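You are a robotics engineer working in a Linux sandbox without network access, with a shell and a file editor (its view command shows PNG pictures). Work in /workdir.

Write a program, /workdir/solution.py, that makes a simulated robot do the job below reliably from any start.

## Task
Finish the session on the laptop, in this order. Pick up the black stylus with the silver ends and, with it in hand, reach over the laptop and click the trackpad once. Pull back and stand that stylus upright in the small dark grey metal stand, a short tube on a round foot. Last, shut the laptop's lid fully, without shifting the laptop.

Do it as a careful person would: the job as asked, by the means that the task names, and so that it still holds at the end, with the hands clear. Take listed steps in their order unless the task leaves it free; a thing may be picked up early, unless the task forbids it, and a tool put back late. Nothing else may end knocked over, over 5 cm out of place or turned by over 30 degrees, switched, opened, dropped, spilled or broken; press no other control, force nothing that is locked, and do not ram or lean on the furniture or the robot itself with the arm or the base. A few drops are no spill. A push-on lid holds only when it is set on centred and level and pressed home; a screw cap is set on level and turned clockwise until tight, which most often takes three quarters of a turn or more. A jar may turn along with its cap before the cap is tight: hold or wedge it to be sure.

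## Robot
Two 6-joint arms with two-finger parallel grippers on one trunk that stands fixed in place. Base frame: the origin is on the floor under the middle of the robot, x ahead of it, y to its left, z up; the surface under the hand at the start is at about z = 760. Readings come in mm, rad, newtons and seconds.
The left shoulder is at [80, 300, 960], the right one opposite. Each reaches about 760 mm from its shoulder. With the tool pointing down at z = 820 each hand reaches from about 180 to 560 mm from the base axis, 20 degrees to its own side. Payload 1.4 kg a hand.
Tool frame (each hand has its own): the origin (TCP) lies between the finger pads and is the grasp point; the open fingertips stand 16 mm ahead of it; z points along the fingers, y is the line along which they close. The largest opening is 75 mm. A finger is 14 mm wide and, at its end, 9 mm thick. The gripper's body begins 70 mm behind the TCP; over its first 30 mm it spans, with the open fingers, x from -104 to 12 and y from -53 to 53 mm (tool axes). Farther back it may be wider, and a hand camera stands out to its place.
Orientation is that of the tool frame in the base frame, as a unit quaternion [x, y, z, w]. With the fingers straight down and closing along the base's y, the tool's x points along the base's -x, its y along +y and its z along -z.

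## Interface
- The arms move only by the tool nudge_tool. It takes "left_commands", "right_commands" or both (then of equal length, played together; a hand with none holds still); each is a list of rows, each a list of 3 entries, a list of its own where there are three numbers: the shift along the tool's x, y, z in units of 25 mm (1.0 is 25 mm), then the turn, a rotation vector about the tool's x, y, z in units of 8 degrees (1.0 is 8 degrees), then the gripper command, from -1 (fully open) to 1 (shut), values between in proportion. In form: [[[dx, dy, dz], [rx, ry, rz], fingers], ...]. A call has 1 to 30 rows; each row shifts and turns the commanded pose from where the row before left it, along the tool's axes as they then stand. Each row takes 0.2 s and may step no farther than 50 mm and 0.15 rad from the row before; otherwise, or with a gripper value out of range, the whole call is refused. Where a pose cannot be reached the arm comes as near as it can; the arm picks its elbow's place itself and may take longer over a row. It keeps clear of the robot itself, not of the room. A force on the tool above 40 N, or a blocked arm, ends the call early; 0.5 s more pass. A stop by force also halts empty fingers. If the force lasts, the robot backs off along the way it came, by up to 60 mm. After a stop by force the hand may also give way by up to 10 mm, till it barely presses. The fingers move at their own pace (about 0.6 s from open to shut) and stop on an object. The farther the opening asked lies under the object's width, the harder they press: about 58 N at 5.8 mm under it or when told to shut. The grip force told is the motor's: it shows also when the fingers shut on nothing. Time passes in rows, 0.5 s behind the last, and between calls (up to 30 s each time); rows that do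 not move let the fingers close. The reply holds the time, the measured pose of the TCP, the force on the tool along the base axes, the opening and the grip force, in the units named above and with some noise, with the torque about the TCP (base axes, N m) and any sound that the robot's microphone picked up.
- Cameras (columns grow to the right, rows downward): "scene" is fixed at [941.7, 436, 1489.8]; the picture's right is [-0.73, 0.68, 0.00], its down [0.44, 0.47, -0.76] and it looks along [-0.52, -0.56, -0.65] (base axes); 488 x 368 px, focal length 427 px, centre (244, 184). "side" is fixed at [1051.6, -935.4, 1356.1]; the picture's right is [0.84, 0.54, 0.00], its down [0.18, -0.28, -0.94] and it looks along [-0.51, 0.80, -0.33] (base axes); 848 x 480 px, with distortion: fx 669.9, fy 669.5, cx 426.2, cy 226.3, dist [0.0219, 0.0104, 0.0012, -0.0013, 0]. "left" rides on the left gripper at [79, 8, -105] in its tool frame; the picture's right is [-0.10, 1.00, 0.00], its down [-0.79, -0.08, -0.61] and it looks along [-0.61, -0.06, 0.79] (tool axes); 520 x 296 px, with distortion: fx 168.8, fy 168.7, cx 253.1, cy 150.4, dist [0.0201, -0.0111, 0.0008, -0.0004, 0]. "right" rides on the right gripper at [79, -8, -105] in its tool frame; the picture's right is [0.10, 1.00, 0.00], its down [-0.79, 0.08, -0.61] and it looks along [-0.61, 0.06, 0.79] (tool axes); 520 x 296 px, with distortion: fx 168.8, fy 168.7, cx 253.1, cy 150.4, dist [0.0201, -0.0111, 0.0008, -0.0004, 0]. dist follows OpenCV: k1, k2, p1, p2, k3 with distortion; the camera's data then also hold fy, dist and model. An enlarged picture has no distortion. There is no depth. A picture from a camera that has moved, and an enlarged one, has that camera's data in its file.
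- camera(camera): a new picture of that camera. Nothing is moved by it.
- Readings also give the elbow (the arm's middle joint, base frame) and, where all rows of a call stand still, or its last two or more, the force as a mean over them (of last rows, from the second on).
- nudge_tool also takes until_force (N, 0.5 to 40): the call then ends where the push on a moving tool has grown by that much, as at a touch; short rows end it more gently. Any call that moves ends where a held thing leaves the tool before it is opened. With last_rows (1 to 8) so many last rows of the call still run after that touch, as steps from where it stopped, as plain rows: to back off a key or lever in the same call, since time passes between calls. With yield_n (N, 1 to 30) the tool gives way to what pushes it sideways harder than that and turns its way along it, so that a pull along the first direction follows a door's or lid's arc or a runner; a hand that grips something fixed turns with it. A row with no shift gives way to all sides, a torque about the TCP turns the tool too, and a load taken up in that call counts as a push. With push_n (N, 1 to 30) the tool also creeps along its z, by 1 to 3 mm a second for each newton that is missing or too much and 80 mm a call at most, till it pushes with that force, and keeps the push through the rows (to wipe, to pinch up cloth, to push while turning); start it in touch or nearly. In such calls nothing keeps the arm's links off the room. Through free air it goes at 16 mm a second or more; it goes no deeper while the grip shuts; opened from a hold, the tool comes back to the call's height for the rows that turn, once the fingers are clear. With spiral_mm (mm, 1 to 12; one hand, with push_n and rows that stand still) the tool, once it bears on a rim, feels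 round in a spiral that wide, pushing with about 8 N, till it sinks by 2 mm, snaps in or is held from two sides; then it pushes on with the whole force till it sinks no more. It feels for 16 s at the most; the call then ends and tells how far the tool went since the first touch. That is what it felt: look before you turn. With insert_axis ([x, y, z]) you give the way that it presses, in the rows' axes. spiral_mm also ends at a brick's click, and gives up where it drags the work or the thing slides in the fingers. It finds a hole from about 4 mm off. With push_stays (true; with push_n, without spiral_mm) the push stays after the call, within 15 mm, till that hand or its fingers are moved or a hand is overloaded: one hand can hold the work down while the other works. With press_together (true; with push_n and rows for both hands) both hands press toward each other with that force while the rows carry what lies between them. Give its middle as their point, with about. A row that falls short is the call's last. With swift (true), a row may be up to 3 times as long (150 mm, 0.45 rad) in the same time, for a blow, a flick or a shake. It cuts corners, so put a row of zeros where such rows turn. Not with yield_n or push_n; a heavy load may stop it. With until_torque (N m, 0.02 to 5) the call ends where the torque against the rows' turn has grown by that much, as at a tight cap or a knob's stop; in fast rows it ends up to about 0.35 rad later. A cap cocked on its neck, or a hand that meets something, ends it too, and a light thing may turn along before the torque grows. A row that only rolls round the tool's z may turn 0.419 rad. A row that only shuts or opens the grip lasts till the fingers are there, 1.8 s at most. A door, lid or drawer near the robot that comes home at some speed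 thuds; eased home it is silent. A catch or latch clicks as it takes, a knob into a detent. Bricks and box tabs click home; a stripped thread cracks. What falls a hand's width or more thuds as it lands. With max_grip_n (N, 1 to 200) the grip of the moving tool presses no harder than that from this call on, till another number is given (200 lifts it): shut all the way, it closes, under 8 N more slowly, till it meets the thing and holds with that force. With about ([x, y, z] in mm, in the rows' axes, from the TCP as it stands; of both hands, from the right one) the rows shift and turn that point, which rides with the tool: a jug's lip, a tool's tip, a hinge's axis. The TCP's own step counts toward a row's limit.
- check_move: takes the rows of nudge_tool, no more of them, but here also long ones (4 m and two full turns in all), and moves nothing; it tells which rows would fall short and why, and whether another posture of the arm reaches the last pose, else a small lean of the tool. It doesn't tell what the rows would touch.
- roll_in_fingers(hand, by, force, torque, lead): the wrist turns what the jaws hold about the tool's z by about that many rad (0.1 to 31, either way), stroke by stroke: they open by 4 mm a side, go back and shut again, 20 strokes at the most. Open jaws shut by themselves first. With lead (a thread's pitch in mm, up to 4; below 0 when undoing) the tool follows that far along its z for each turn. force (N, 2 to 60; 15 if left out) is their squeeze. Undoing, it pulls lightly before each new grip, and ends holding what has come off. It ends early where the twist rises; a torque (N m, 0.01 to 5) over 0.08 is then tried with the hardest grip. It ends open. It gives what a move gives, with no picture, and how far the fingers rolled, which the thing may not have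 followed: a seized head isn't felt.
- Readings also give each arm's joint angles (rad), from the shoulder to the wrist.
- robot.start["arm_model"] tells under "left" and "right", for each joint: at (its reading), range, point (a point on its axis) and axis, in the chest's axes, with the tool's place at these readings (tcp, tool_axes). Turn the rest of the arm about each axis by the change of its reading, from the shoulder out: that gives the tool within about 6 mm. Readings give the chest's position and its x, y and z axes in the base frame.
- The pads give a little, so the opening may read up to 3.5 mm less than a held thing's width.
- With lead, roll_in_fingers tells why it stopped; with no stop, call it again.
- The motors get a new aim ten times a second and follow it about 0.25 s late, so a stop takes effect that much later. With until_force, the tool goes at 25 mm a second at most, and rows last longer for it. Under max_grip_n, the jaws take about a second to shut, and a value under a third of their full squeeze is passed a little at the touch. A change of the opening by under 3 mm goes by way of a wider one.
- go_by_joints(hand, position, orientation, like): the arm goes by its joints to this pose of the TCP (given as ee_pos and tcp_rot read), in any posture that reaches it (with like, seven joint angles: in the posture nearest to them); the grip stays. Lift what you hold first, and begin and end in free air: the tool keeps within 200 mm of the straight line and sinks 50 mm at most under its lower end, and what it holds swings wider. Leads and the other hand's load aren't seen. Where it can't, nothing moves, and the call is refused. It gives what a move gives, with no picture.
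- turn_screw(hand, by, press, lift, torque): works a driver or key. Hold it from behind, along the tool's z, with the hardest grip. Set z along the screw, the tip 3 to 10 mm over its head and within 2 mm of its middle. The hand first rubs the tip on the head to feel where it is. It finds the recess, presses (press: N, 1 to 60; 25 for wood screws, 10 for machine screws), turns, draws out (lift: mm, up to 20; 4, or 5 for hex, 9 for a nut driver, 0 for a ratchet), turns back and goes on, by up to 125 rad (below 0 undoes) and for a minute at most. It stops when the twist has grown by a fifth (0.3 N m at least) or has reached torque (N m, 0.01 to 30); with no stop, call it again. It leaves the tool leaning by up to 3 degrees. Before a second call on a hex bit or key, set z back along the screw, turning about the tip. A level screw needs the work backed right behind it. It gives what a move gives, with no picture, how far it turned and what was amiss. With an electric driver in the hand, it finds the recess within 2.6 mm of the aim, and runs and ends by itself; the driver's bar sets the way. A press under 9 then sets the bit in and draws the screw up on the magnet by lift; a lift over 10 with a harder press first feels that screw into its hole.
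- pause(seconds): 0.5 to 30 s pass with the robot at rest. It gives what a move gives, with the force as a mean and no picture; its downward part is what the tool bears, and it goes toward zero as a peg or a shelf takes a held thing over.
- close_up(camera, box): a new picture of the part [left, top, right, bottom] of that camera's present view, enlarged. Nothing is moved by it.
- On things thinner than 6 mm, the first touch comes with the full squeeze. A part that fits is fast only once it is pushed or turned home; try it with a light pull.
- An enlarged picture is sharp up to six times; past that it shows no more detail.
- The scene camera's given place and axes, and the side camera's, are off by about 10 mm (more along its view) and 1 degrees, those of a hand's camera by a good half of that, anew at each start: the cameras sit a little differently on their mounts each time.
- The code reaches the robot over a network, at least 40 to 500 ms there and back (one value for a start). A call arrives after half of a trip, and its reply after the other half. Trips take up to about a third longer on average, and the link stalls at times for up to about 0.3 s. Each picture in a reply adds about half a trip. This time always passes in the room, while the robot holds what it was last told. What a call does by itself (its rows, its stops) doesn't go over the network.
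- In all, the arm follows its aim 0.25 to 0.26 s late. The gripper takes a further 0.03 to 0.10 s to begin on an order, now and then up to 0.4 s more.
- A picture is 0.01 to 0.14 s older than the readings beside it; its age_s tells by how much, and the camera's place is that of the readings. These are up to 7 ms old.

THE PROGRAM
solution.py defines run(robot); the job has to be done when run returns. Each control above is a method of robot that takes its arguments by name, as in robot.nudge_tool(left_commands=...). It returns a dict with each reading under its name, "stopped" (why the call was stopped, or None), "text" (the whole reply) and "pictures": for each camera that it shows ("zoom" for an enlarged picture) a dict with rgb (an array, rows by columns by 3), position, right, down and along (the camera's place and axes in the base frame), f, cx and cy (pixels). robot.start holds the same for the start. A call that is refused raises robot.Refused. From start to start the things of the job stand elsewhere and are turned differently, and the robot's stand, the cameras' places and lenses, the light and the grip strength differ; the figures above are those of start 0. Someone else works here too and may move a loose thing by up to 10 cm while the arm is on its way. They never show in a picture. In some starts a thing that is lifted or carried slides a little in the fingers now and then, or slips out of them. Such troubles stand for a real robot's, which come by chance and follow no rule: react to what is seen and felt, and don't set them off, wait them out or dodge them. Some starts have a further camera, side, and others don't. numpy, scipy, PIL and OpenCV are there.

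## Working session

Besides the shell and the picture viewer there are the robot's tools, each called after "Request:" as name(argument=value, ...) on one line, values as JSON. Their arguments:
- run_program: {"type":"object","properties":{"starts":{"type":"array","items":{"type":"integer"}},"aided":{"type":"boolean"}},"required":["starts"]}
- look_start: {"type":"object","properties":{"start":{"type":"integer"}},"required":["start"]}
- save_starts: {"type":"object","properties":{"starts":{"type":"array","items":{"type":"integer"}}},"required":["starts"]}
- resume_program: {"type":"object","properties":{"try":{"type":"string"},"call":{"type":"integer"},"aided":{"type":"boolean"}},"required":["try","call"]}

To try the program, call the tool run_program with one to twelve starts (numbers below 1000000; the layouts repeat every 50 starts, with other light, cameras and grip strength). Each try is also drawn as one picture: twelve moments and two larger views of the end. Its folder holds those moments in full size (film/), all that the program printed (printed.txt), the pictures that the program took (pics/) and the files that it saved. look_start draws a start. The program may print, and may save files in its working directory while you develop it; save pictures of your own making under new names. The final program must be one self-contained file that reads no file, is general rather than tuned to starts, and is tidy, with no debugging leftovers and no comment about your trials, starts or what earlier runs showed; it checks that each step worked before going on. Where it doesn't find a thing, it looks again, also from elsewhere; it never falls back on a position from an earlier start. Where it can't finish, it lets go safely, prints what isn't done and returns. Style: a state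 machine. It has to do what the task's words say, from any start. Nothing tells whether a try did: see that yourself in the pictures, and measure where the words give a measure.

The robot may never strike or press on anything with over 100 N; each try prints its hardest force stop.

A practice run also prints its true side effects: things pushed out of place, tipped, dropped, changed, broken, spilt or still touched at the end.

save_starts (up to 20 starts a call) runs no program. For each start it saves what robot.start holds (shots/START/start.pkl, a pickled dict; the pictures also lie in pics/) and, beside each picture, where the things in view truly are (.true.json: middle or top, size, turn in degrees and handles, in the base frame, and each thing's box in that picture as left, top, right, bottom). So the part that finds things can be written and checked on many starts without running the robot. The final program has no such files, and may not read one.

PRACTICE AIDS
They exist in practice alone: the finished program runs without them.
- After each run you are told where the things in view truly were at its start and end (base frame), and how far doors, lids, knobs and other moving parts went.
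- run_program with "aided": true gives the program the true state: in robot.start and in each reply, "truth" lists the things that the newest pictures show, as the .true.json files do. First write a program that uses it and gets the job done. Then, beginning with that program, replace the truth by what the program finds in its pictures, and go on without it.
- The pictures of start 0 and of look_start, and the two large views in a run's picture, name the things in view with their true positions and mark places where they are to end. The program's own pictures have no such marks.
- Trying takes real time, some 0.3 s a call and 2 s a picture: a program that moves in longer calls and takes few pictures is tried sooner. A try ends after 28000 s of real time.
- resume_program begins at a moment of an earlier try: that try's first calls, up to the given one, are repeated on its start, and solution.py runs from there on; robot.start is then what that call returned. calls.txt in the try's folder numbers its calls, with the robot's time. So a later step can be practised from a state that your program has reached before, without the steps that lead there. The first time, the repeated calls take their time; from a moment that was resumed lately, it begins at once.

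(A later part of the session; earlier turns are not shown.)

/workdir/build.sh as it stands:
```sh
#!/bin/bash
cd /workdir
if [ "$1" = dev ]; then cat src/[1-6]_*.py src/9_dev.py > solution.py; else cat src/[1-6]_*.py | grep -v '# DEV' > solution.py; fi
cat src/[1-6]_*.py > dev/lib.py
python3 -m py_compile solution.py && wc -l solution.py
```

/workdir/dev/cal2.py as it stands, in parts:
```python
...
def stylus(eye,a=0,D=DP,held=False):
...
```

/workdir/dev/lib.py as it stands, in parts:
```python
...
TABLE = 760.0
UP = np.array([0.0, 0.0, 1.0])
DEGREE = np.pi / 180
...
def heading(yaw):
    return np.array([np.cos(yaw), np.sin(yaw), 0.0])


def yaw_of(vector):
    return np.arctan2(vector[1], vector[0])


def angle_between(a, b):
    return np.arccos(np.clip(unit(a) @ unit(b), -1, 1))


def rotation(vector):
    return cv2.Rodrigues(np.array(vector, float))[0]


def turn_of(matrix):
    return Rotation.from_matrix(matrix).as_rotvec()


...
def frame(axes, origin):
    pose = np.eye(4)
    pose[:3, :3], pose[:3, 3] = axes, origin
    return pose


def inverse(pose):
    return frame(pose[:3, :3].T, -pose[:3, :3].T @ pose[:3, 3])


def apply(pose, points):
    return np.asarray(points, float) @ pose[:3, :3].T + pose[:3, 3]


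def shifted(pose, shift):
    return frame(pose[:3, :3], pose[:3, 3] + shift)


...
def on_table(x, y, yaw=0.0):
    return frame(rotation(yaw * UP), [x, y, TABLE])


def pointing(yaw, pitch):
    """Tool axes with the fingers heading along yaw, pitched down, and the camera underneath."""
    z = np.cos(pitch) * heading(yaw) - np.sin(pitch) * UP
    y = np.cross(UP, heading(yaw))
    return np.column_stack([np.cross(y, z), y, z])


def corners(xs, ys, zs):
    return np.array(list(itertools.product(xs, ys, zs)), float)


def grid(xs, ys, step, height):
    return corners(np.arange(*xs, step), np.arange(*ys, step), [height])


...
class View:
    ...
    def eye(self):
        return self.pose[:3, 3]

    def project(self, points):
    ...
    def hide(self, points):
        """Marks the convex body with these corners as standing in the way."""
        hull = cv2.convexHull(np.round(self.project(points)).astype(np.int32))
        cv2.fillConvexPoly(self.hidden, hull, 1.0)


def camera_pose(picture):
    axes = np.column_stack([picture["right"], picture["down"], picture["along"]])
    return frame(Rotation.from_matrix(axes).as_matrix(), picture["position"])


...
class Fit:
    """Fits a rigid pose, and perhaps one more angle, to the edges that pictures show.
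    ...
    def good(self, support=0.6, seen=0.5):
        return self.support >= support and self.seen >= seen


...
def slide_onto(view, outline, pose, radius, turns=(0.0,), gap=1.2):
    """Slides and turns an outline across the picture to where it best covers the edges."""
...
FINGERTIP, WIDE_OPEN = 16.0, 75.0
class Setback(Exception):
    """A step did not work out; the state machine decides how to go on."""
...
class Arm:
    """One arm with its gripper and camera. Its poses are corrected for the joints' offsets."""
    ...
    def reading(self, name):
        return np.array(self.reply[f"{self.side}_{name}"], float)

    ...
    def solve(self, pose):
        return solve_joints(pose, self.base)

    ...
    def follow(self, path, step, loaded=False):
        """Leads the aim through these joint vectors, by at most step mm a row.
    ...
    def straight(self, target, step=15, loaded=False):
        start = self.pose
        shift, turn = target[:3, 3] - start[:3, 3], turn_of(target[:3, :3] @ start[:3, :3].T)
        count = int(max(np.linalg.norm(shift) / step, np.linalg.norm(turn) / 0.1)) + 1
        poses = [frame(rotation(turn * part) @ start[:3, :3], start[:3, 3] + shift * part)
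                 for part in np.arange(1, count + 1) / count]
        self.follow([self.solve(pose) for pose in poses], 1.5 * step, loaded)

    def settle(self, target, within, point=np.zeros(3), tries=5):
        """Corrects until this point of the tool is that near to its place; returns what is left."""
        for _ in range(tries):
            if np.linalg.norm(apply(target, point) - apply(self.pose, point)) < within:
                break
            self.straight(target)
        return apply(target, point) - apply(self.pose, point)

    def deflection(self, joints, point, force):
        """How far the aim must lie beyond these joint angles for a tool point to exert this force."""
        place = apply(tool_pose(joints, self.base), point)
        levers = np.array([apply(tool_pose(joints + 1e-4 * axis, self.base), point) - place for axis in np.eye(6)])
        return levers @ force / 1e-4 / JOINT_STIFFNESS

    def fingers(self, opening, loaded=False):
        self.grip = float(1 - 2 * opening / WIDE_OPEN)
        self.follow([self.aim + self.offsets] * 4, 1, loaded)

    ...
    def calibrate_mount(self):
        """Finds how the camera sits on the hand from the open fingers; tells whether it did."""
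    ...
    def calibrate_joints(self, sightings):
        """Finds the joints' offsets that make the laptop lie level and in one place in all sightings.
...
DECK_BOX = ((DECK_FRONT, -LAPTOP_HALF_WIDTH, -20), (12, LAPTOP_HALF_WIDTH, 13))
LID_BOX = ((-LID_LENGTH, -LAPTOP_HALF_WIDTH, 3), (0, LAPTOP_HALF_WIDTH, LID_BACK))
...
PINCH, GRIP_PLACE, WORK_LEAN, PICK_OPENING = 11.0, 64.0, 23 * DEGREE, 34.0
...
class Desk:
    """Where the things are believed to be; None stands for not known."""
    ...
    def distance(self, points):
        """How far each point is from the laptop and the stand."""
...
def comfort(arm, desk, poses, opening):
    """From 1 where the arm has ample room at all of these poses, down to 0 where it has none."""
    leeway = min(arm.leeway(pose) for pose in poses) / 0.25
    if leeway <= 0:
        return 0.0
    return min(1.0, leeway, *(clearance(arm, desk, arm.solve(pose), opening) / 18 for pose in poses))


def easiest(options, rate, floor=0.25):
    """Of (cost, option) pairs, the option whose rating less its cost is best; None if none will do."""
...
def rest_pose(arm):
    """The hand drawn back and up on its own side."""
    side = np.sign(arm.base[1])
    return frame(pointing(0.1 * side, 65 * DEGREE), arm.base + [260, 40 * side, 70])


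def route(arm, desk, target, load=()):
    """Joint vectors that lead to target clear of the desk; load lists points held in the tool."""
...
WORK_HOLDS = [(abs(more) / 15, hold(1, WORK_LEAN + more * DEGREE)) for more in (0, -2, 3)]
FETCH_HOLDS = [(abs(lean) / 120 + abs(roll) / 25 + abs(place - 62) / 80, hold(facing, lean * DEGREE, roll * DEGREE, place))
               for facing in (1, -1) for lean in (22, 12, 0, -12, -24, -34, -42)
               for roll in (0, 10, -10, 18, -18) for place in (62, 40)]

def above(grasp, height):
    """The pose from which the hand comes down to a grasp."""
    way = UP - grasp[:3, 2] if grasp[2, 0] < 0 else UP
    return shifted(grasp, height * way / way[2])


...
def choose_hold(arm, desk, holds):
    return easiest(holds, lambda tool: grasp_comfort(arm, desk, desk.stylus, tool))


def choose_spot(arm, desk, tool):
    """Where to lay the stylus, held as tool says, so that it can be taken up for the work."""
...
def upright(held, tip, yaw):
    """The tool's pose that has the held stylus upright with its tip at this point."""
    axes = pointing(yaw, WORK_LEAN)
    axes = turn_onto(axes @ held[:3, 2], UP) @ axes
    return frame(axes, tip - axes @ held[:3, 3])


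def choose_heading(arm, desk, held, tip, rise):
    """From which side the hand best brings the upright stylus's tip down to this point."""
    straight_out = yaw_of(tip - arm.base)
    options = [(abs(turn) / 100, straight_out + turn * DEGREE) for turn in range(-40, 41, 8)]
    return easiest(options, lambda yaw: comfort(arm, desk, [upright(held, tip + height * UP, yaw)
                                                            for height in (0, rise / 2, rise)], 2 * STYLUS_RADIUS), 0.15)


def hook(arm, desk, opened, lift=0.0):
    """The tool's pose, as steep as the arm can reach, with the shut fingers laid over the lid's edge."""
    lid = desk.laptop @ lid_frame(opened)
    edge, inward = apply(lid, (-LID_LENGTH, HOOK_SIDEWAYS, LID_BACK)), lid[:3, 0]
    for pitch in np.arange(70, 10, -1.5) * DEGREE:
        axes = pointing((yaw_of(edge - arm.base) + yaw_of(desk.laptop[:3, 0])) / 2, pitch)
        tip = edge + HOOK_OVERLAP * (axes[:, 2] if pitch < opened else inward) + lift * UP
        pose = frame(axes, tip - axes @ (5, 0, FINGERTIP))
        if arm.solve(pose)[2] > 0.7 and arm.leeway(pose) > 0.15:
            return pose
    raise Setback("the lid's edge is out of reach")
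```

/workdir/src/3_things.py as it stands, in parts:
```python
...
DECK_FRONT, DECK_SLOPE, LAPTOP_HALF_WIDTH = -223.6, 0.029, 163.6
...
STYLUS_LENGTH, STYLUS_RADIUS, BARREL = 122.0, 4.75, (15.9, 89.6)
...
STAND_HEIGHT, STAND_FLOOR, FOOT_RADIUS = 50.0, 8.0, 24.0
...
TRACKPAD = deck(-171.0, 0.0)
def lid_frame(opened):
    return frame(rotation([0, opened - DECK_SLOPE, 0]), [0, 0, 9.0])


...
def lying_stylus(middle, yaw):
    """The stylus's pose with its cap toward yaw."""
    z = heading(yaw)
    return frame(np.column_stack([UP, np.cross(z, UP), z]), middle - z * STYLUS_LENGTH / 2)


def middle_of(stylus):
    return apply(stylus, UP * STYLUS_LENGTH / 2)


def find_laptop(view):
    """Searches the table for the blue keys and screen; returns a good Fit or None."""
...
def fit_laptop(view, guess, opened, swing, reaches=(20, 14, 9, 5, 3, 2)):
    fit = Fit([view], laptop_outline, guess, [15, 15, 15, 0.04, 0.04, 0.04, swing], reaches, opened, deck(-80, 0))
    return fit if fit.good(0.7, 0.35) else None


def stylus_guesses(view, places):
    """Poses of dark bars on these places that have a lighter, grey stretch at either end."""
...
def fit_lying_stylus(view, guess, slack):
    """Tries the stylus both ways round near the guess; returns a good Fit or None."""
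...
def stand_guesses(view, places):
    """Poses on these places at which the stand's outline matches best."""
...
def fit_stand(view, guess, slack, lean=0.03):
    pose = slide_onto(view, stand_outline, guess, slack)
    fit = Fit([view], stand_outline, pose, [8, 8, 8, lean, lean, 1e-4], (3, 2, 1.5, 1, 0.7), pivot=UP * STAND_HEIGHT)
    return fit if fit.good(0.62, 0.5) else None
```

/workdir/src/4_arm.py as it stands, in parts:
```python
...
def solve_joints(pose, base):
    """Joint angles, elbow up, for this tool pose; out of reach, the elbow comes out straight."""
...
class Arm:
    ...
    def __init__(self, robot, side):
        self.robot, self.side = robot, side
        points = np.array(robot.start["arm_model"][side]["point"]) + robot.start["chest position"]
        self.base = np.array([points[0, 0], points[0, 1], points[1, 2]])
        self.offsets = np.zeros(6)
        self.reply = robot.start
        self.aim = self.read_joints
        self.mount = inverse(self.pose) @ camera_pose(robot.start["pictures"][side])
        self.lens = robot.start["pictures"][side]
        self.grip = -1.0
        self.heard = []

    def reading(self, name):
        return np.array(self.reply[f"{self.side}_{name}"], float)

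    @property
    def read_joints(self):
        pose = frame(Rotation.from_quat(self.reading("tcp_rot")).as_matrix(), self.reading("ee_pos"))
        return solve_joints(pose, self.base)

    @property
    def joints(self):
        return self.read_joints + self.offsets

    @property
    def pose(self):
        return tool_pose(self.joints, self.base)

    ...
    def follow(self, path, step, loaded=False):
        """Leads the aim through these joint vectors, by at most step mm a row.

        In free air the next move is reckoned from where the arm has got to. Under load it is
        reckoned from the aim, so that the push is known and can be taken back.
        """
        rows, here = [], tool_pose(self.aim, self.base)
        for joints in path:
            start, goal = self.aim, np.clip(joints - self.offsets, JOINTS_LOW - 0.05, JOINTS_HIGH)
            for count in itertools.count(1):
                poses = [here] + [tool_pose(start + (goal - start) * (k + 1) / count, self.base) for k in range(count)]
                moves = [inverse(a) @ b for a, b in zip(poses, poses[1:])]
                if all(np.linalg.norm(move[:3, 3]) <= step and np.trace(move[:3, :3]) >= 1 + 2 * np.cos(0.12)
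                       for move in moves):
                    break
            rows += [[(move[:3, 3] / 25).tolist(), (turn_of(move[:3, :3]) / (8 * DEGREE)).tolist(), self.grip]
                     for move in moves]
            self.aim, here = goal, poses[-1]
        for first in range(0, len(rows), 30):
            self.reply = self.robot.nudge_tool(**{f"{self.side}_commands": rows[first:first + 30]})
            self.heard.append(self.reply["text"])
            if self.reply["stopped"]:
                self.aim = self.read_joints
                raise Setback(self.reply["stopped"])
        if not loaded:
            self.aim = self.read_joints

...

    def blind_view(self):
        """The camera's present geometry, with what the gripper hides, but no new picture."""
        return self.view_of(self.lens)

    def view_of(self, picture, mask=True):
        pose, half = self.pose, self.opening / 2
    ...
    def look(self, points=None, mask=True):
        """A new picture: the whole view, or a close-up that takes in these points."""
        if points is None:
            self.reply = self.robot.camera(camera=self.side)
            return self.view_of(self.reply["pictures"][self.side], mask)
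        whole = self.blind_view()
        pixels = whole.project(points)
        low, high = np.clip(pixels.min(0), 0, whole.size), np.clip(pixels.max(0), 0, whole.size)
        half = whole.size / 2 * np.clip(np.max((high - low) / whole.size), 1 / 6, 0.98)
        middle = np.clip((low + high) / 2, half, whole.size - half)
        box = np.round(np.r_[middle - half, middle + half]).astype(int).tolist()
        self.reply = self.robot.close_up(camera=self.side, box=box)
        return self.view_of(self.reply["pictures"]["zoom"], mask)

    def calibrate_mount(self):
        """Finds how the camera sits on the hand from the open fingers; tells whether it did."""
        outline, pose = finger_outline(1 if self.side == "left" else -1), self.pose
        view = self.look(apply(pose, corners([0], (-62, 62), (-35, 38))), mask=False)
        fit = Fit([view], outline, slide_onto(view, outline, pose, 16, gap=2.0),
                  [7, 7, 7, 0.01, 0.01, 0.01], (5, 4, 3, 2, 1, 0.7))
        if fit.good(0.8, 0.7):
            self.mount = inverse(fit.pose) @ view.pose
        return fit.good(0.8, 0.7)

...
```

```bash
cd /workdir; cat > src/6_job.py <<'E'
# ---------------------------------------------------------------- the job

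# Left-hand viewpoints over the table as (TCP, yaw, pitch in degrees); the right hand's are mirrored.
VIEWPOINTS = [((330, 230, 1020), -0.35, 50), ((340, 230, 1000), -0.3, 82), ((400, 360, 1010), -0.3, 66),
              ((300, 110, 1010), -0.1, 66), ((290, 330, 1010), 0.1, 88), ((300, 40, 1030), -0.4, 80)]
CLICK_FORCE, LID_FORCE, LID_PRESS = 6.0, 2.5, 6.0
VISITS = 8


def viewpoints(arm):
    side = np.sign(arm.base[1])
    return [frame(pointing(side * yaw, pitch * DEGREE), np.array(place) * [1, side, 1])
            for place, yaw, pitch in VIEWPOINTS]


def stylus_box(stylus, margin, length=STYLUS_LENGTH):
    return apply(stylus, corners((-margin, margin), (-margin, margin), (-margin, length + margin)))


def stand_box(stand, margin):
    reach = (-FOOT_RADIUS - margin, FOOT_RADIUS + margin)
    return apply(stand, corners(reach, reach, (0, STAND_HEIGHT + margin)))


class Job:
    """The state machine. Each state does one step, checks it, and returns the next state."""

    def __init__(self, robot):
        self.left, self.right = Arm(robot, "left"), Arm(robot, "right")
        self.desk = Desk()
        self.held = None  # the stylus's pose in the left tool
        self.fit_for_work = False
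        self.clicked = self.stowed = self.shut = False

    def run(self):
        state, visits = self.prepare, Counter()
        while state is not None and visits[state] < VISITS:
            visits[state] += 1
            trace(self, "STATE", state.__name__)  # DEV
            try:
                state = state()
            except Setback as setback:
                print(f"{state.__name__}: {setback}")
                state = self.recover
        self.finish()

    def next_step(self):
        """The state that follows from what is done and what is known."""
        if self.desk.laptop is None:
            return self.locate_laptop
        if self.stowed:
            return None if self.shut else self.shut_lid
        if self.desk.stand is None or (self.held is None and self.desk.stylus is None):
            return self.search
        if self.held is None:
            return self.pick_up
        if not self.fit_for_work:
            return self.lay_down
        return self.stow if self.clicked else self.click

    # States.

    def prepare(self):
        for arm in (self.right, self.left):
            ok = arm.calibrate_mount()
            trace(self, "mount", ok, arm.mount[:3, 3])  # DEV
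            arm.fingers(0)
        self.travel(self.right, rest_pose(self.right))
        return self.next_step()

    def locate_laptop(self):
        self.survey_laptop(self.left)
        return self.next_step()

    def search(self):
        """Looks over the table from one viewpoint after another for what is missing."""
        arm, desk = self.left, self.desk
        places = grid((200, 830), (-300, 600), 2.5, TABLE)
        places = places[desk.distance(places) > 5]
        poses = viewpoints(arm)
        for pose in sorted(poses[:2], key=lambda pose: np.linalg.norm(pose - arm.pose)) + poses[2:]:
            self.travel(arm, pose)
            view = self.look()
            for guess in stand_guesses(view, places) if desk.stand is None else []:
                desk.stand = desk.stand if desk.stand is not None else self.sight_stand(guess, 10)
            for guess in stylus_guesses(view, places) if self.held is None and desk.stylus is None else []:
                desk.stylus = desk.stylus if desk.stylus is not None else self.sight_stylus(guess, 10)
            if self.next_step() != self.search:
                return self.next_step()
        raise Setback("the stylus or its stand is not to be seen")

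    def pick_up(self):
        """Takes the stylus for the work if the arm can, else in whatever way it can be fetched."""
        arm, desk = self.left, self.desk
        tool = choose_hold(arm, desk, WORK_HOLDS)
        self.fit_for_work = tool is not None
        if tool is None:
            tool = choose_hold(arm, desk, FETCH_HOLDS)
        if tool is None:
            desk.stylus = None
            raise Setback("the stylus lies out of reach")
        planned = desk.stylus
        for height, opening, slack, move in ((65, 60, 22, self.travel), (28, PICK_OPENING, 10, Arm.straight)):
            arm.fingers(opening)
            move(arm, above(desk.stylus @ tool, height))
            desk.stylus = self.sight_stylus(desk.stylus, slack)
            if desk.stylus is None:
                raise Setback("the stylus is not where it was")
            if np.abs(stylus_box(desk.stylus, 0) - stylus_box(planned, 0)).max() > 25:
                return self.pick_up
        grasp = desk.stylus @ tool
        self.touch_down(grasp)
        arm.fingers(0)
        self.held = inverse(tool)
        self.check_grip()
        arm.straight(above(grasp, 65))
        self.check_grip()
        if self.fit_for_work:
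            self.fit_for_work = self.measure_held()
        return self.next_step()

    def lay_down(self):
        """Lays the stylus where it can be taken up with the hold that the work needs."""
        arm, desk = self.left, self.desk
        tool = level_hold(self.held)
        spot = choose_spot(arm, desk, tool)
        if spot is None:
            raise Setback("there is no free spot for the stylus")
        self.travel(arm, above(spot @ tool, 50))
        self.check_grip()
        self.touch_down(spot @ tool)
        self.held, desk.stylus = None, spot
        arm.fingers(PICK_OPENING)
        arm.straight(above(spot @ tool, 70))
        return self.next_step()

    def click(self):
        arm, desk = self.left, self.desk
        pad = apply(desk.laptop, TRACKPAD)
        yaw = choose_heading(arm, desk, self.held, pad, 50)
        if yaw is None:
            raise Setback("the trackpad is out of reach")
        self.travel(arm, upright(self.held, pad + 45 * UP, yaw))
        self.measure_held()
        fit = fit_laptop(self.look(), desk.laptop, desk.opened, 0.01)
        if fit is None:
            desk.laptop = None
            raise Setback("the laptop is not where it was")
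        trace(self, "laptop", fit.pose, fit.support)  # DEV
        pad, tip = apply(fit.pose, TRACKPAD), self.held[:3, 3]
        arm.settle(upright(self.held, pad + 10 * UP, yaw), 2.5, tip, 3)
        trace(self, "tip")  # DEV
        arm.straight(upright(self.held, pad - 2 * UP, yaw), 5)
        touching = arm.joints
        trace(self, "tip", pad)  # DEV
        for force in range(1, 11):  # DEV
            arm.follow([touching + arm.deflection(touching, tip, -force * UP)], 4, loaded=True)  # DEV
            trace(self, "press", force)  # DEV
            if TRUTH["trackpad"]["now"] > 0.7:  # DEV
                break  # DEV
        self.look()  # DEV
        arm.follow([touching], 6)
        trace(self, "press", 0)  # DEV
        self.clicked = True
        arm.straight(shifted(arm.pose, 50 * UP))
        self.look()  # DEV
        return self.next_step()

    def stow(self):
        """Brings the tip over the stand's mouth by eye, lowers the stylus in and lets go."""
        arm, desk = self.left, self.desk
        yaw = self.approach_stand()
        for height, slack in ((20, 12), (7, 6), (7, 4), (7, 4), (7, 4), (7, 4)):
            arm.settle(self.over_mouth(height, yaw), 1.2, self.held[:3, 3], 4)
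            self.measure_held()
            stand = self.sight_mouth(slack)
            if stand is None:
                raise Setback("the stand is not where it was")
            desk.stand = stand
            miss = apply(arm.pose, self.held[:3, 3]) - apply(stand, (STAND_HEIGHT + 7) * UP)
            trace(self, "miss", miss)  # DEV
            if np.hypot(*miss[:2]) < 1.5 and abs(miss[2]) < 4:
                break
        else:
            raise Setback("the tip does not come to rest over the mouth")
        for height in (2, -3, -9, -17, -27, -37):
            arm.straight(self.over_mouth(height, yaw), 4)
            lag = apply(arm.pose, self.held[:3, 3]) - apply(desk.stand, (STAND_HEIGHT + height) * UP)
            trace(self, "lag", lag)  # DEV
            if lag[2] > 7:
                raise Setback("the stylus does not go in")
        self.look()  # DEV
        self.held = desk.stylus = None
        arm.fingers(PICK_OPENING)
        arm.straight(shifted(arm.pose, 30 * UP - 60 * heading(yaw)))
        desk.stand_top = STAND_FLOOR + STYLUS_LENGTH
        return self.check_standing

    def check_standing(self):
        arm, desk = self.left, self.desk
        arm.fingers(WIDE_OPEN)
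        for pose in stand_viewpoints(arm, desk):
            self.travel(arm, pose)
            view = self.look(stand_box(desk.stand, 8).tolist() + stylus_box(desk.stand, 16).tolist())
            if stands_in(view, desk.stand):
                self.stowed = True
                self.travel(arm, rest_pose(arm))
                return self.next_step()
        desk.stand_top = STAND_HEIGHT
        raise Setback("the stylus is not seen standing in the stand")

    def shut_lid(self):
        """Hooks the fingers over the lid's edge, draws it down along its arc and presses it home."""
        arm, desk = self.right, self.desk
        self.survey_laptop(arm)
        start = hook(arm, desk, desk.opened + 0.03, 45)
        self.travel(arm, shifted(start, -130 * heading(yaw_of(start[:3, 2])) + 20 * UP))
        fit = fit_laptop(arm.look(), desk.laptop, desk.opened, 0.01)
        trace(self, "laptop", fit and fit.pose, fit and fit.support)  # DEV
        arm.straight(shifted(start, 10 * UP))
        arm.settle(hook(arm, desk, desk.opened + 0.03), 4, FINGERTIP * UP, 3)
        trace(self, "lid")  # DEV
        for opened in np.linspace(desk.opened, 0, 13):
            pose = hook(arm, desk, opened)
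            joints = arm.solve(pose)
            closing = -(desk.laptop @ lid_frame(opened))[:3, 2]
            force = LID_FORCE * pose[:3, 0] / max(pose[:3, 0] @ closing, 0.5)
            arm.follow([joints + arm.deflection(joints, np.zeros(3), force)], 8, loaded=True)
            trace(self, "lid", opened / DEGREE, pose[:3, 3])  # DEV
        arm.follow([joints + arm.deflection(joints, FINGERTIP * UP, -LID_PRESS * UP)], 4, loaded=True)
        trace(self, "lid", 0, pose[:3, 3])  # DEV
        arm.follow([joints], 6)
        arm.straight(shifted(arm.pose, 90 * UP))
        desk.opened = 0.0
        self.travel(arm, viewpoints(arm)[1])
        arm.look()  # DEV
        self.travel(arm, frame(pointing(0.35, 50 * DEGREE), apply(desk.laptop, (DECK_FRONT - 40, -110, 110))))  # DEV
        arm.look(apply(desk.laptop, corners(*zip(*DECK_BOX))))  # DEV
        trace(self, "lid")  # DEV
        self.shut = True
        return self.next_step()

    def recover(self):
        """Lifts the working hand off whatever it met and sees whether it still holds the stylus."""
        arm = self.right if self.stowed else self.left
        if self.held is not None and not self.gripping():
            self.held = self.desk.stylus = None
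        if arm.pose[2, 3] < TABLE + 200:
            arm.straight(shifted(arm.pose, 60 * UP))
        return self.next_step()

    def finish(self):
        """Lays down what is still held, takes the hands clear and tells what is left undone."""
        steps = [self.lay_down] if self.held is not None else []
        steps += [lambda arm=arm: self.travel(arm, rest_pose(arm)) for arm in (self.left, self.right)]
        for step in steps:
            try:
                step()
            except Setback as setback:
                print(f"finish: {setback}")
        undone = [text for text, done in (("the trackpad is not clicked", self.clicked),
                                          ("the stylus is not in its stand", self.stowed),
                                          ("the lid is not shut", self.shut)) if not done]
        print("Not done: " + "; ".join(undone) if undone else "Done.")

    # Moves.

    def travel(self, arm, target):
        load = [self.held[:3, 3], apply(self.held, STYLUS_LENGTH * UP)] if arm is self.left and self.held is not None else []
        arm.follow(route(arm, self.desk, target, load), 25)

    def touch_down(self, grasp):
        """Lowers the left hand to a grasp, where its fingertips just meet the table."""
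        self.left.settle(above(grasp, 10), 2.0, PINCH * UP, 3)
        for _ in range(3):
            self.left.straight(shifted(grasp, -2.5 * UP), 6)
            trace(self, "down", self.left.pose[:3, 3] - grasp[:3, 3])  # DEV
            if self.left.pose[2, 3] < grasp[2, 3] - 0.5:
                break

    def over_mouth(self, height, yaw):
        return upright(self.held, apply(self.desk.stand, (STAND_HEIGHT + height) * UP), yaw)

    def approach_stand(self):
        """Comes near the stand with the stylus upright and sights it; returns the hand's heading."""
        arm, desk = self.left, self.desk
        planned = desk.stand
        yaw = choose_heading(arm, desk, self.held, apply(planned, STAND_FLOOR * UP), 70)
        if yaw is None:
            raise Setback("the stand is out of reach")
        options = [(abs(back - 90) / 200, shifted(self.over_mouth(40, yaw), aside * heading(yaw + np.pi / 2) - back * heading(yaw)))
                   for back in (90, 60) for aside in (38, -38)]
        self.travel(arm, easiest(options, lambda pose: comfort(arm, desk, [pose], arm.opening), -np.inf))
        self.check_grip()
        desk.stand = self.sight_stand(planned, 22)
        if desk.stand is None:
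            raise Setback("the stand is not where it was")
        return yaw

    # Checks and measurements.

    def gripping(self):
        return 4.0 < self.left.opening < 14.0

    def check_grip(self):
        if not self.gripping():
            raise Setback("the stylus is not between the fingers")

    def look(self, points=None):
        """A view of the left camera in which the held stylus counts as being in the way."""
        view = self.left.look(points)
        if self.held is not None:
            view.hide(stylus_box(self.left.pose @ self.held, STYLUS_RADIUS + 1.5))
        return view

    def survey_laptop(self, arm):
        """Sights the laptop from two viewpoints, which also calibrates that arm's joints."""
        sightings = []
        for pose in viewpoints(arm):
            self.travel(arm, pose)
            fit = find_laptop(arm.look())
            if fit:
                lid = apply(fit.pose @ lid_frame(fit.angle), corners(*zip(*LID_BOX)))
                view = arm.look(np.vstack([lid, apply(fit.pose, corners(*zip(*DECK_BOX)))]))
                fit = fit_laptop(view, fit.pose, fit.angle, 0.05, (6, 4, 2.5, 1.5))
            if fit:
                trace(self, "laptop", fit.pose, fit.support, fit.seen, fit.angle / DEGREE)  # DEV
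                sightings.append((arm.read_joints, inverse(view.pose) @ fit.pose))
                self.desk.laptop, self.desk.opened = arm.calibrate_joints(sightings), fit.angle
                trace(self, "laptop", self.desk.laptop, arm.offsets / DEGREE)  # DEV
            if len(sightings) == 2:
                break
        if not sightings:
            raise Setback("the laptop is not to be seen")

    def sight_stylus(self, guess, slack):
        fit = fit_lying_stylus(self.look(stylus_box(guess, slack + 10)), guess, slack)
        trace(self, "stylus", fit and fit.pose, fit and fit.support)  # DEV
        return fit and lying_stylus(middle_of(fit.pose), yaw_of(fit.pose[:3, 2]))

    def sight_stand(self, guess, slack):
        fit = fit_stand(self.look(stand_box(guess, slack)), guess, slack)
        trace(self, "stand", fit and fit.pose, fit and fit.support)  # DEV
        return fit and frame(np.eye(3), apply(fit.pose, STAND_HEIGHT * UP) - STAND_HEIGHT * UP)

    def sight_mouth(self, slack):
        guess = self.desk.stand
        view = self.look(apply(guess, corners((-16, 16), (-16, 16), (STAND_HEIGHT - 18, STAND_HEIGHT + 6))))
        fit = Fit([view], stand_outline, slide_onto(view, stand_outline, guess, slack, gap=0.8),
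                  [5, 5, 5, 0.02, 0.02, 1e-4], (2, 1.5, 1, 0.7, 0.5), pivot=STAND_HEIGHT * UP)
        trace(self, "stand", fit.pose, fit.support, fit.seen)  # DEV
        return frame(np.eye(3), apply(fit.pose, STAND_HEIGHT * UP) - STAND_HEIGHT * UP) if fit.good(0.6, 0.35) else None

    def measure_held(self):
        """Measures how the stylus sits in the fingers; tells whether it was seen."""
        self.check_grip()
        arm = self.left
        view = arm.look(stylus_box(arm.pose @ self.held, 9, 45))
        guess = slide_onto(view, held_outline, arm.pose @ self.held, 10)
        pivot = (apply(inverse(self.held), PINCH * UP) @ UP) * UP
        fit = Fit([view], held_outline, guess, [1.5, 3, 6, 0.03, 0.08, 1e-4], (3, 2, 1.2, 0.8, 0.5), pivot=pivot)
        if fit.good(0.7, 0.6):
            self.held = inverse(arm.pose) @ fit.pose
        trace(self, "held", fit.support, fit.seen)  # DEV
        return fit.good(0.7, 0.6)


def run(robot):
    Job(robot).run()
E
python3 - <<'E'
p='/workdir/src/5_plan.py'; s=open(p).read()
s=s.replace('''def above(grasp, height):''','''def level_hold(held):
    """The tool's pose in the stylus's frame, for a stylus that sits in the tool as held says."""
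    return inverse(held)


def above(grasp, height):''')
s=s.replace('''def hook(arm''','''def stand_viewpoints(arm, desk):
    """Poses from which the camera looks past the open fingers at the stand and what stands in it."""
    middle = apply(desk.stand, 60 * UP)
    for pitch, turn in ((55, 0), (45, -20), (45, 20), (30, 0)):
        axes = pointing(yaw_of(middle - arm.base) + turn * DEGREE, pitch * DEGREE)
        pose = frame(axes, middle - axes @ (15, 0, 135))
        if comfort(arm, desk, [pose], WIDE_OPEN) > 0.4:
            yield pose


def hook(arm''')
open(p,'w').write(s)
p='/workdir/src/3_things.py'; s=open(p).read()
s=s.replace('''

# ---''','''

# ---''')
s=s.rstrip('\n')+'''


def stands_in(view, stand):
    """Whether the view shows the stylus upright in the stand and down on its floor."""
    holder = fit_stand(view, stand, 18)
    if holder is None:
        return False
    guess = slide_onto(view, standing_outline, shifted(holder.pose, STAND_FLOOR * UP), 6)
    fit = Fit([view], standing_outline, guess, [2, 2, 5, 0.07, 0.07, 1e-4], (4, 3, 2, 1.2, 0.8), pivot=40 * UP)
    tip, cap = apply(inverse(holder.pose) @ fit.pose, [0 * UP, STYLUS_LENGTH * UP])
    trace(None, "standing", fit.support, fit.seen, tip, cap)  # DEV
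    return fit.good(0.6, 0.6) and np.linalg.norm(tip - STAND_FLOOR * UP) < 12 and angle_between(cap - tip, UP) < 0.25


'''
open(p,'w').write(s)
E
cat > src/9_dev.py <<'E'


# ---- development tracing
import pickle, traceback, time
TRUTH = {}
class Tap:
    def __init__(s, robot):
        s.r, s.start, s.Refused, s.n, s.log, s.job = robot, robot.start, robot.Refused, 0, [], None
        s.out = open('trace.txt', 'w'); s.eat(robot.start)
    def eat(s, r):
        s.last = r
        for t in r.get('truth', []):
            if 'key' not in t['name']: TRUTH.setdefault(t['name'], {}).update(t)
    def __getattr__(s, name):
        def call(**k):
            r = getattr(s.r, name)(**k); s.n += 1; s.eat(r)
            extra = [l for l in r['text'].split('\n') if not l.startswith(('left_', 'right_', 'chest', 'clock', 'truth'))]
            if name == 'nudge_tool' and (extra or r['stopped']): s.say('   TEXT', r['stopped'], ' | '.join(extra)[:300])
            if name in ('camera', 'close_up'):
                if 'left_ee_pos' not in r: s.say('NO READINGS')
                j = s.job; a = j.right if k['camera'] == 'right' else j.left
                s.log.append(dict(n=s.n, cam=k['camera'], pic=list(r['pictures'].values())[0], state=getattr(s, 'state', ''),
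                    T=a.pose, mount=a.mount, open=a.opening, held=j.held, desk=dict(vars(j.desk)), offsets=a.offsets, joints=a.joints,
                    truth={k: dict(v) for k, v in TRUTH.items()}))
            return r
        return call
    def say(s, *a):
        def f(v):
            if isinstance(v, np.ndarray): return '[' + ' '.join('%.1f' % x for x in v.ravel()) + ']'
            return '%.2f' % v if isinstance(v, (float, np.floating)) else str(v)
        print(s.n, 'p%d' % (len(s.log) - 1), *map(f, a), file=s.out, flush=True)
def true_stylus():
    t = TRUTH.get('stylus')
    if not t: return np.zeros(3), UP
    tl, yw = t['tilt'] * DEGREE, t['yaw'] * DEGREE
    return np.array(t['centre'], float), np.cos(tl) * heading(yw) + np.sin(tl) * UP
def trace(job, tag, *v):
    job = TAP.job; L, R, say = job.left, job.right, TAP.say
    c, ax = true_stylus(); sd = TRUTH.get('stylus stand', {}); top = np.array([*sd.get('top', sd.get('centre', [0, 0]))[:2], 810.])
    if tag == 'STATE': TAP.state = v[0]; say('==', v[0], 't=%.0f' % TAP.last.get('clock', 0))
    elif tag == 'laptop' and v[0] is not None:
        p = TRUTH.get('laptop lid', {}).get('pivot', [0, 0, 0]); say(tag, 'err', v[0][:3, 3] - [p[0], p[1], 760], 'rot', turn_of(v[0][:3, :3]) / DEGREE, *v[1:])
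    elif tag == 'stylus' and v[0] is not None:
        say(tag, middle_of(v[0]), 'err', middle_of(v[0]) - c, 'yaw', (yaw_of(v[0][:3, 2]) - yaw_of(ax)) / DEGREE, 'tilt', np.arcsin(v[0][2, 2]) / DEGREE, *v[1:])
    elif tag == 'stand' and v[0] is not None:
        say(tag, 'err', apply(v[0], 50 * UP) - top, 'rot', turn_of(v[0][:3, :3]) / DEGREE, *v[1:])
    elif tag == 'held':
        w = L.pose @ job.held
        say(tag, 'tip', job.held[:3, 3], 'lean', np.arctan2(-job.held[2, 2], -job.held[0, 2]) / DEGREE, 'err', middle_of(w) - c, 'axis err', (w[:3, 2] - ax) / DEGREE, *v)
    elif tag in ('tip', 'press'):
        say(tag, *v, 'tip', apply(L.pose, job.held[:3, 3]), 'true', c - 61 * ax, 'F', L.reading('contact_force'), 'pad', TRUTH.get('trackpad', {}).get('now'), 'dq', (L.aim - L.read_joints) / DEGREE)
    elif tag in ('miss', 'lag'):
        say(tag, *v, 'true', c - 61 * ax - top, 'axis', ax / DEGREE, 'stand', top, 'F', L.reading('contact_force'))
    elif tag == 'lid':
        t = TRUTH.get('laptop lid', {}); say(tag, *v, 'at', R.pose[:3, 3], 'F', R.reading('contact_force'), 'true', t.get('now'), t.get('pivot'))
    elif tag == 'down': say(tag, *v, 'F', L.reading('contact_force'), 'z', L.pose[2, 3])
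    else: say(tag, *v)
def run(robot):
    global TAP
    TAP = Tap(robot)
    try:
        TAP.job = Job(TAP); TAP.job.run()
    except Exception:
        print(traceback.format_exc()[-900:])
    finally:
        for l in TAP.log: l['pic'] = dict(l['pic'])
        pickle.dump(TAP.log, open('log.pkl', 'wb'))
E
sed -i 's#^cat src/\[1-6\]_\*.py > dev/lib.py#(cat src/[1-6]_*.py; echo "def trace(*a): pass") > dev/lib.py#' build.sh; ./build.sh dev; python3 -m pyflakes solution.py 2>&1 | head
```

```text
1337 solution.py
python3.13: No module named pyflakes
```

Request:
run_program(starts=[2], aided=true)

```text
start 2: the program ran to its end; ended at 0 s after 1 calls; force stops 0; side effects: none; picture: runs/007_start2/film.png
truly, at the start (base frame, mm): stylus middle [361.0, 206.0, 765.0], turned 35.0 degrees; trackpad middle [435.0, -100.0, 768.0], slid to -0.0 (shut 0.0, open 1.0); stylus stand top [666.0, 204.0, 768.0], turned -1.0 degrees; laptop lid middle [627.0, -100.0, 880.0], turned to 95.7 degrees (shut 0.0, open 105.0); right arrow key middle [492.0, -229.0, 771.0], slid to -0.0 (shut 0.0, open 1.0); down arrow key middle [492.0, -210.0, 771.0], slid to -0.0 (shut 0.0, open 1.0); up arrow key middle [501.0, -210.0, 771.0], slid to -0.0 (shut 0.0, open 1.0); right shift key middle [516.0, -217.0, 771.0], slid to -0.0 (shut 0.0, open 1.0); left arrow key middle [492.0, -190.0, 771.0], slid to -0.0 (shut 0.0, open 1.0); enter key middle [535.0, -221.0, 772.0], slid to -0.0 (shut 0.0, open 1.0); right ctrl key middle [497.0, -171.0, 771.0], slid to -0.0 (shut 0.0, open 1.0); slash key middle [516.0, -186.0, 771.0], slid to -0.0 (shut 0.0, open 1.0); memory card middle [562.0, -258.0, 769.0], turned 0.0 degrees; backslash key middle [554.0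, -229.0, 772.0], slid to -0.0 (shut 0.0, open 1.0); quote key middle [535.0, -195.0, 772.0], slid to -0.0 (shut 0.0, open 1.0); menu key middle [497.0, -152.0, 771.0], slid to -0.0 (shut 0.0, open 1.0)
truly, at the end (base frame, mm): stylus middle [361.0, 206.0, 765.0], turned 35.0 degrees; trackpad middle [435.0, -100.0, 768.0], slid to -0.0 (shut 0.0, open 1.0); stylus stand top [666.0, 204.0, 768.0], turned -1.0 degrees; laptop lid middle [627.0, -100.0, 880.0], turned to 95.7 degrees (shut 0.0, open 105.0); right arrow key middle [492.0, -229.0, 771.0], slid to -0.0 (shut 0.0, open 1.0); down arrow key middle [492.0, -210.0, 771.0], slid to -0.0 (shut 0.0, open 1.0); up arrow key middle [501.0, -210.0, 771.0], slid to -0.0 (shut 0.0, open 1.0); right shift key middle [516.0, -217.0, 771.0], slid to -0.0 (shut 0.0, open 1.0); left arrow key middle [492.0, -190.0, 771.0], slid to -0.0 (shut 0.0, open 1.0); enter key middle [535.0, -221.0, 772.0], slid to -0.0 (shut 0.0, open 1.0); right ctrl key middle [497.0, -171.0, 771.0], slid to -0.0 (shut 0.0, open 1.0); slash key middle [516.0, -186.0, 771.0], slid to -0.0 (shut 0.0, open 1.0); memory card middle [562.0, -258.0, 769.0], turned 0.0 degrees; backslash key middle [554.0, -229.0, 772.0], slid to -0.0 (shut 0.0, open 1.0); quote key middle [535.0, -195.0, 772.0], slid to -0.0 (shut 0.0, open 1.0); menu key middle [497.0, -152.0, 771.0], slid to -0.0 (shut 0.0, open 1.0)
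truly, parts that move: trackpad slides from 0 (shut) to 1 (open) mm: -0 at the start, -0 to -0 on the way, -0 at the end; laptop lid turns from 0 (shut) to 105 (open) degrees: 95.7 at the start, 95.7 to 95.7 on the way, 95.7 at the end; right arrow key slides from 0 (shut) to 1 (open) mm: -0 at the start, -0 to -0 on the way, -0 at the end; down arrow key slides from 0 (shut) to 1 (open) mm: -0 at the start, -0 to -0 on the way, -0 at the end; up arrow key slides from 0 (shut) to 1 (open) mm: -0 at the start, -0 to -0 on the way, -0 at the end; right shift key slides from 0 (shut) to 1 (open) mm: -0 at the start, -0 to -0 on the way, -0 at the end; left arrow key slides from 0 (shut) to 1 (open) mm: -0 at the start, -0 to -0 on the way, -0 at the end; enter key slides from 0 (shut) to 1 (open) mm: -0 at the start, -0 to -0 on the way, -0 at the end
  File "solution.py", line 688, in look
    return self.view_of(self.reply["pictures"]["zoom"], mask)
           ~~~~~~~~~~~~^^^^^^^^^^^^^^^^^^^^^^^^^^^^^^^^^^^^^^
  File "solution.py", line 666, in view_of
    pose, half = self.pose, self.opening / 2
                 ^^^^^^^^^
  File "solution.py", line 587, in pose
    return tool_pose(self.joints, self.base)
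                     ^^^^^^^^^^^
  File "solution.py", line 583, in joints
    return self.read_joints + self.offsets
           ^^^^^^^^^^^^^^^^
  File "solution.py", line 578, in read_joints
    pose = frame(Rotation.from_quat(self.reading("tcp_rot")).as_matrix(), self.reading("ee_pos"))
                                    ~~~~~~~~~~~~^^^^^^^^^^^
  File "solution.py", line 574, in reading
    return np.array(self.reply[f"{self.side}_{name}"], float)
                    ~~~~~~~~~~^^^^^^^^^^^^^^^^^^^^^^^
KeyError: 'right_tcp_rot'
```

```bash
cd /workdir; python3 - <<'E'
p='src/4_arm.py'; s=open(p).read()
s=s.replace('''        self.reply = robot.start
        self.aim = self.read_joints
        self.mount = inverse(self.pose) @ camera_pose(robot.start["pictures"][side])
''','''        self.take(robot.start)
        self.aim = self.read_joints
        self.mount = self.given_mount = inverse(self.pose) @ camera_pose(robot.start["pictures"][side])
''')
s=s.replace('''    def reading(self, name):
        return np.array(self.reply[f"{self.side}_{name}"], float)

    @property
    def read_joints(self):
        pose = frame(Rotation.from_quat(self.reading("tcp_rot")).as_matrix(), self.reading("ee_pos"))
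        return solve_joints(pose, self.base)
''','''    def take(self, reply):
        """Takes over this arm's readings from a reply."""
        turn, place, opening, force = (np.array(reply[f"{self.side}_{name}"], float)
                                       for name in ("tcp_rot", "ee_pos", "opening", "contact_force"))
        self.read_joints = self.solve(frame(Rotation.from_quat(turn).as_matrix(), place))
        self.opening, self.force = float(opening), force
''')
s=s.replace('''    @property
    def opening(self):
        return float(self.reading("opening"))

''','')
s=s.replace('''            self.reply = self.robot.nudge_tool(**{f"{self.side}_commands": rows[first:first + 30]})
            self.heard.append(self.reply["text"])
            if self.reply["stopped"]:
                self.aim = self.read_joints
                raise Setback(self.reply["stopped"])
''','''            reply = self.robot.nudge_tool(**{f"{self.side}_commands": rows[first:first + 30]})
            self.take(reply)
            self.heard.append(reply["text"])
            if reply["stopped"]:
                self.aim = self.read_joints
                raise Setback(reply["stopped"])
''')
a=s.index('        if points is None:\n            self.reply'); b=s.index('    def calibrate_mount')
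s=s[:a]+'''        if points is None:
            picture = self.robot.camera(camera=self.side)["pictures"][self.side]
        else:
            whole = self.view_of(self.lens, mask=False)
            pixels = whole.project(points)
            low, high = np.clip(pixels.min(0), 0, whole.size), np.clip(pixels.max(0), 0, whole.size)
            half = whole.size / 2 * np.clip(np.max((high - low) / whole.size), 1 / 6, 0.98)
            middle = np.clip((low + high) / 2, half, whole.size - half)
            box = np.round(np.r_[middle - half, middle + half]).astype(int).tolist()
            picture = self.robot.close_up(camera=self.side, box=box)["pictures"]["zoom"]
        # The camera's given place tells where the arm has come to rest since its last readings.
        rested = self.solve(camera_pose(picture) @ inverse(self.given_mount))
        trace(None, "rested", (rested - self.read_joints) / DEGREE) if np.abs(rested - self.read_joints).max() > 0.005 else 0  # DEV
        self.aim, self.read_joints = self.aim + rested - self.read_joints, rested
        return self.view_of(picture, mask)

'''+s[b:]
s=s.replace('''    def blind_view(self):
        """The camera's present geometry, with what the gripper hides, but no new picture."""
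        return self.view_of(self.lens)

''','')
open(p,'w').write(s)
p='src/9_dev.py'; s=open(p).read()
s=s.replace("L.reading('contact_force')","L.force").replace("R.reading('contact_force')","R.force").replace("                if 'left_ee_pos' not in r: s.say('NO READINGS')\n","")
s=s.replace("s.last = r\n","s.last = r if 'clock' in r else s.last\n")
open(p,'w').write(s)
E
./build.sh dev
cat > dev/mock.py <<'E'
"""dry run for syntax/name errors only: kinematic robot, stale pictures"""
import sys,runpy,os
from common import *
from lib import frame,rotation,Rotation,camera_pose,inverse
class Fake:
    class Refused(Exception):pass
    def __init__(s,i):
        s.start,_=load(i);s.start['truth']=json.load(open(f'/workdir/shots/{i}/pics/000_scene.true.json'))['things'];s.r=dict(s.start)
        s.m={k:inverse(s.T(k))@camera_pose(s.start['pictures'][k]) for k in('left','right')}
    def T(s,side): return frame(Rotation.from_quat(s.r[side+'_tcp_rot']).as_matrix(),s.r[side+'_ee_pos'])
    def nudge_tool(s,**k):
        r=dict(s.r)
        for side in('left','right'):
            T=s.T(side);rows=k.get(side+'_commands',[]);assert len(rows)<=30
            for d,w,g in rows:
                d=np.array(d)*25;w=np.radians(np.array(w)*8);assert np.linalg.norm(d)<=50 and np.linalg.norm(w)<=.15 and abs(g)<=1
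                T=T@frame(rotation(w),d);r[side+'_opening']=max(7.6,(1-g)*37.5)
            r[side+'_ee_pos']=T[:3,3].tolist();r[side+'_tcp_rot']=Rotation.from_matrix(T[:3,:3]).as_quat().tolist()
        s.r=r;return r
    def pause(s,seconds):return s.r
    def pic(s,c):
        P=s.T(c)@s.m[c];return dict(s.start['pictures'][c],position=P[:3,3],right=P[:3,0],down=P[:3,1],along=P[:3,2])
    def camera(s,camera):return dict(text='',stopped=None,pictures={camera:s.pic(camera)})
    def close_up(s,camera,box):return dict(text='',stopped=None,pictures={'zoom':s.pic(camera)})
if __name__=='__main__':
    os.chdir('/tmp');import importlib.util as U
    sp=U.spec_from_file_location('sol','/workdir/solution.py');M=U.module_from_spec(sp);sp.loader.exec_module(M)
    i=int(sys.argv[1]);_,T=load(i)
    lap=M.on_table(*T['laptop lid']['pivot'][:2]);sd=T['stylus stand'];stand=M.on_table(*sd.get('top',sd.get('centre'))[:2])
    sty=M.lying_stylus(np.array([*T['stylus']['centre'][:2],764.75]),T['stylus']['yaw']*M.DEGREE)
    # run the real code, then replace its findings
    F=M.Fit.__init__
    def init(s,views,outline,pose,spread,reaches,angle=0.,pivot=np.zeros(3)):
        F(s,views,outline,pose,spread,reaches[:1],angle,pivot);s.pose,s.angle,s.support,s.seen=pose,angle,1.,1.
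    M.Fit.__init__=init
    def wrap(name,res):
        f=getattr(M,name);setattr(M,name,lambda *a,**k:(f(*a,**k),res(*a,**k))[1])
    wrap('slide_onto',lambda v,o,p,*a,**k:p);wrap('stylus_guesses',lambda *a:[sty]);wrap('stand_guesses',lambda *a:[stand])
    wrap('find_laptop',lambda v:M.fit_laptop(v,lap,M.LID_OPEN,.1))
    M.run(Fake(i))
E
cd dev; time python3 mock.py 0
```

```text
1332 solution.py
Done.
real	0m3.871s
user	0m3.855s
sys	0m0.443s
```

Request:
run_program(starts=[2], aided=true)

```text
start 2: the program ran to its end; ended at 202 s after 176 calls; force stops 0; side effects: none; picture: runs/008_start2/film.png
truly, at the start (base frame, mm): stylus middle [361.0, 206.0, 765.0], turned 35.0 degrees; trackpad middle [435.0, -100.0, 768.0], slid to -0.0 (shut 0.0, open 1.0); stylus stand top [666.0, 204.0, 768.0], turned -1.0 degrees; laptop lid middle [627.0, -100.0, 880.0], turned to 95.7 degrees (shut 0.0, open 105.0); right arrow key middle [492.0, -229.0, 771.0], slid to -0.0 (shut 0.0, open 1.0); down arrow key middle [492.0, -210.0, 771.0], slid to -0.0 (shut 0.0, open 1.0); up arrow key middle [501.0, -210.0, 771.0], slid to -0.0 (shut 0.0, open 1.0); right shift key middle [516.0, -217.0, 771.0], slid to -0.0 (shut 0.0, open 1.0); left arrow key middle [492.0, -190.0, 771.0], slid to -0.0 (shut 0.0, open 1.0); enter key middle [535.0, -221.0, 772.0], slid to -0.0 (shut 0.0, open 1.0); right ctrl key middle [497.0, -171.0, 771.0], slid to -0.0 (shut 0.0, open 1.0); slash key middle [516.0, -186.0, 771.0], slid to -0.0 (shut 0.0, open 1.0); memory card middle [562.0, -258.0, 769.0], turned 0.0 degrees; backslash key middle [554.0, -229.0, 772.0], slid to -0.0 (shut 0.0, open 1.0); quote key middle [535.0, -195.0, 772.0], slid to -0.0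 (shut 0.0, open 1.0); menu key middle [497.0, -152.0, 771.0], slid to -0.0 (shut 0.0, open 1.0)
truly, at the end (base frame, mm): stylus middle [340.0, 203.0, 765.0], turned 45.0 degrees; trackpad middle [435.0, -100.0, 768.0], slid to -0.0 (shut 0.0, open 1.0); stylus stand top [666.0, 204.0, 768.0], turned -1.0 degrees; laptop lid middle [628.0, -100.0, 880.0], turned to 96.3 degrees (shut 0.0, open 105.0); right arrow key middle [492.0, -229.0, 771.0], slid to -0.0 (shut 0.0, open 1.0); down arrow key middle [492.0, -210.0, 771.0], slid to -0.0 (shut 0.0, open 1.0); up arrow key middle [501.0, -210.0, 771.0], slid to -0.0 (shut 0.0, open 1.0); left arrow key middle [492.0, -191.0, 771.0], slid to -0.0 (shut 0.0, open 1.0); right shift key middle [516.0, -217.0, 771.0], slid to -0.0 (shut 0.0, open 1.0); right ctrl key middle [497.0, -171.0, 771.0], slid to -0.0 (shut 0.0, open 1.0); enter key middle [535.0, -221.0, 772.0], slid to -0.0 (shut 0.0, open 1.0); slash key middle [516.0, -186.0, 771.0], slid to -0.0 (shut 0.0, open 1.0); memory card middle [562.0, -258.0, 769.0], turned 0.0 degrees; backslash key middle [554.0, -229.0, 772.0], slid to -0.0 (shut 0.0, open 1.0); menu key middle [497.0, -152.0, 771.0], slid to -0.0 (shut 0.0, open 1.0); quote key middle [535.0, -195.0, 772.0], slid to -0.0 (shut 0.0, open 1.0)
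truly, parts that move: trackpad slides from 0 (shut) to 1 (open) mm: -0 at the start, -0 to 0.6 on the way, -0 at the end; laptop lid turns from 0 (shut) to 105 (open) degrees: 95.7 at the start, 95.7 to 96.3 on the way, 96.3 at the end; right arrow key slides from 0 (shut) to 1 (open) mm: -0 at the start, -0 to -0 on the way, -0 at the end; down arrow key slides from 0 (shut) to 1 (open) mm: -0 at the start, -0 to -0 on the way, -0 at the end; up arrow key slides from 0 (shut) to 1 (open) mm: -0 at the start, -0 to -0 on the way, -0 at the end; right shift key slides from 0 (shut) to 1 (open) mm: -0 at the start, -0 to -0 on the way, -0 at the end; left arrow key slides from 0 (shut) to 1 (open) mm: -0 at the start, -0 to -0 on the way, -0 at the end; enter key slides from 0 (shut) to 1 (open) mm: -0 at the start, -0 to -0 on the way, -0 at the end
click: stopped in row 3 (left hand): the arm was blocked; the commanded pose is now the measured one
click: stopped in row 3 (left hand): the arm was blocked; the commanded pose is now the measured one
click: stopped in row 3 (left hand): the arm was blocked; the commanded pose is now the measured one
click: stopped in row 3 (left hand): the arm was blocked; the commanded pose is now the measured one
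click: stopped in row 3 (left hand): the arm was blocked; the commanded pose is now the measured one
click: stopped in row 3 (left hand): the arm was blocked; the commanded pose is now the measured one
click: stopped in row 3 (left hand): the arm was blocked; the commanded pose is now the measured one
click: stopped in row 3 (left hand): the arm was blocked; the commanded pose is now the measured one
Not done: the trackpad is not clicked; the stylus is not in its stand; the lid is not shut
```

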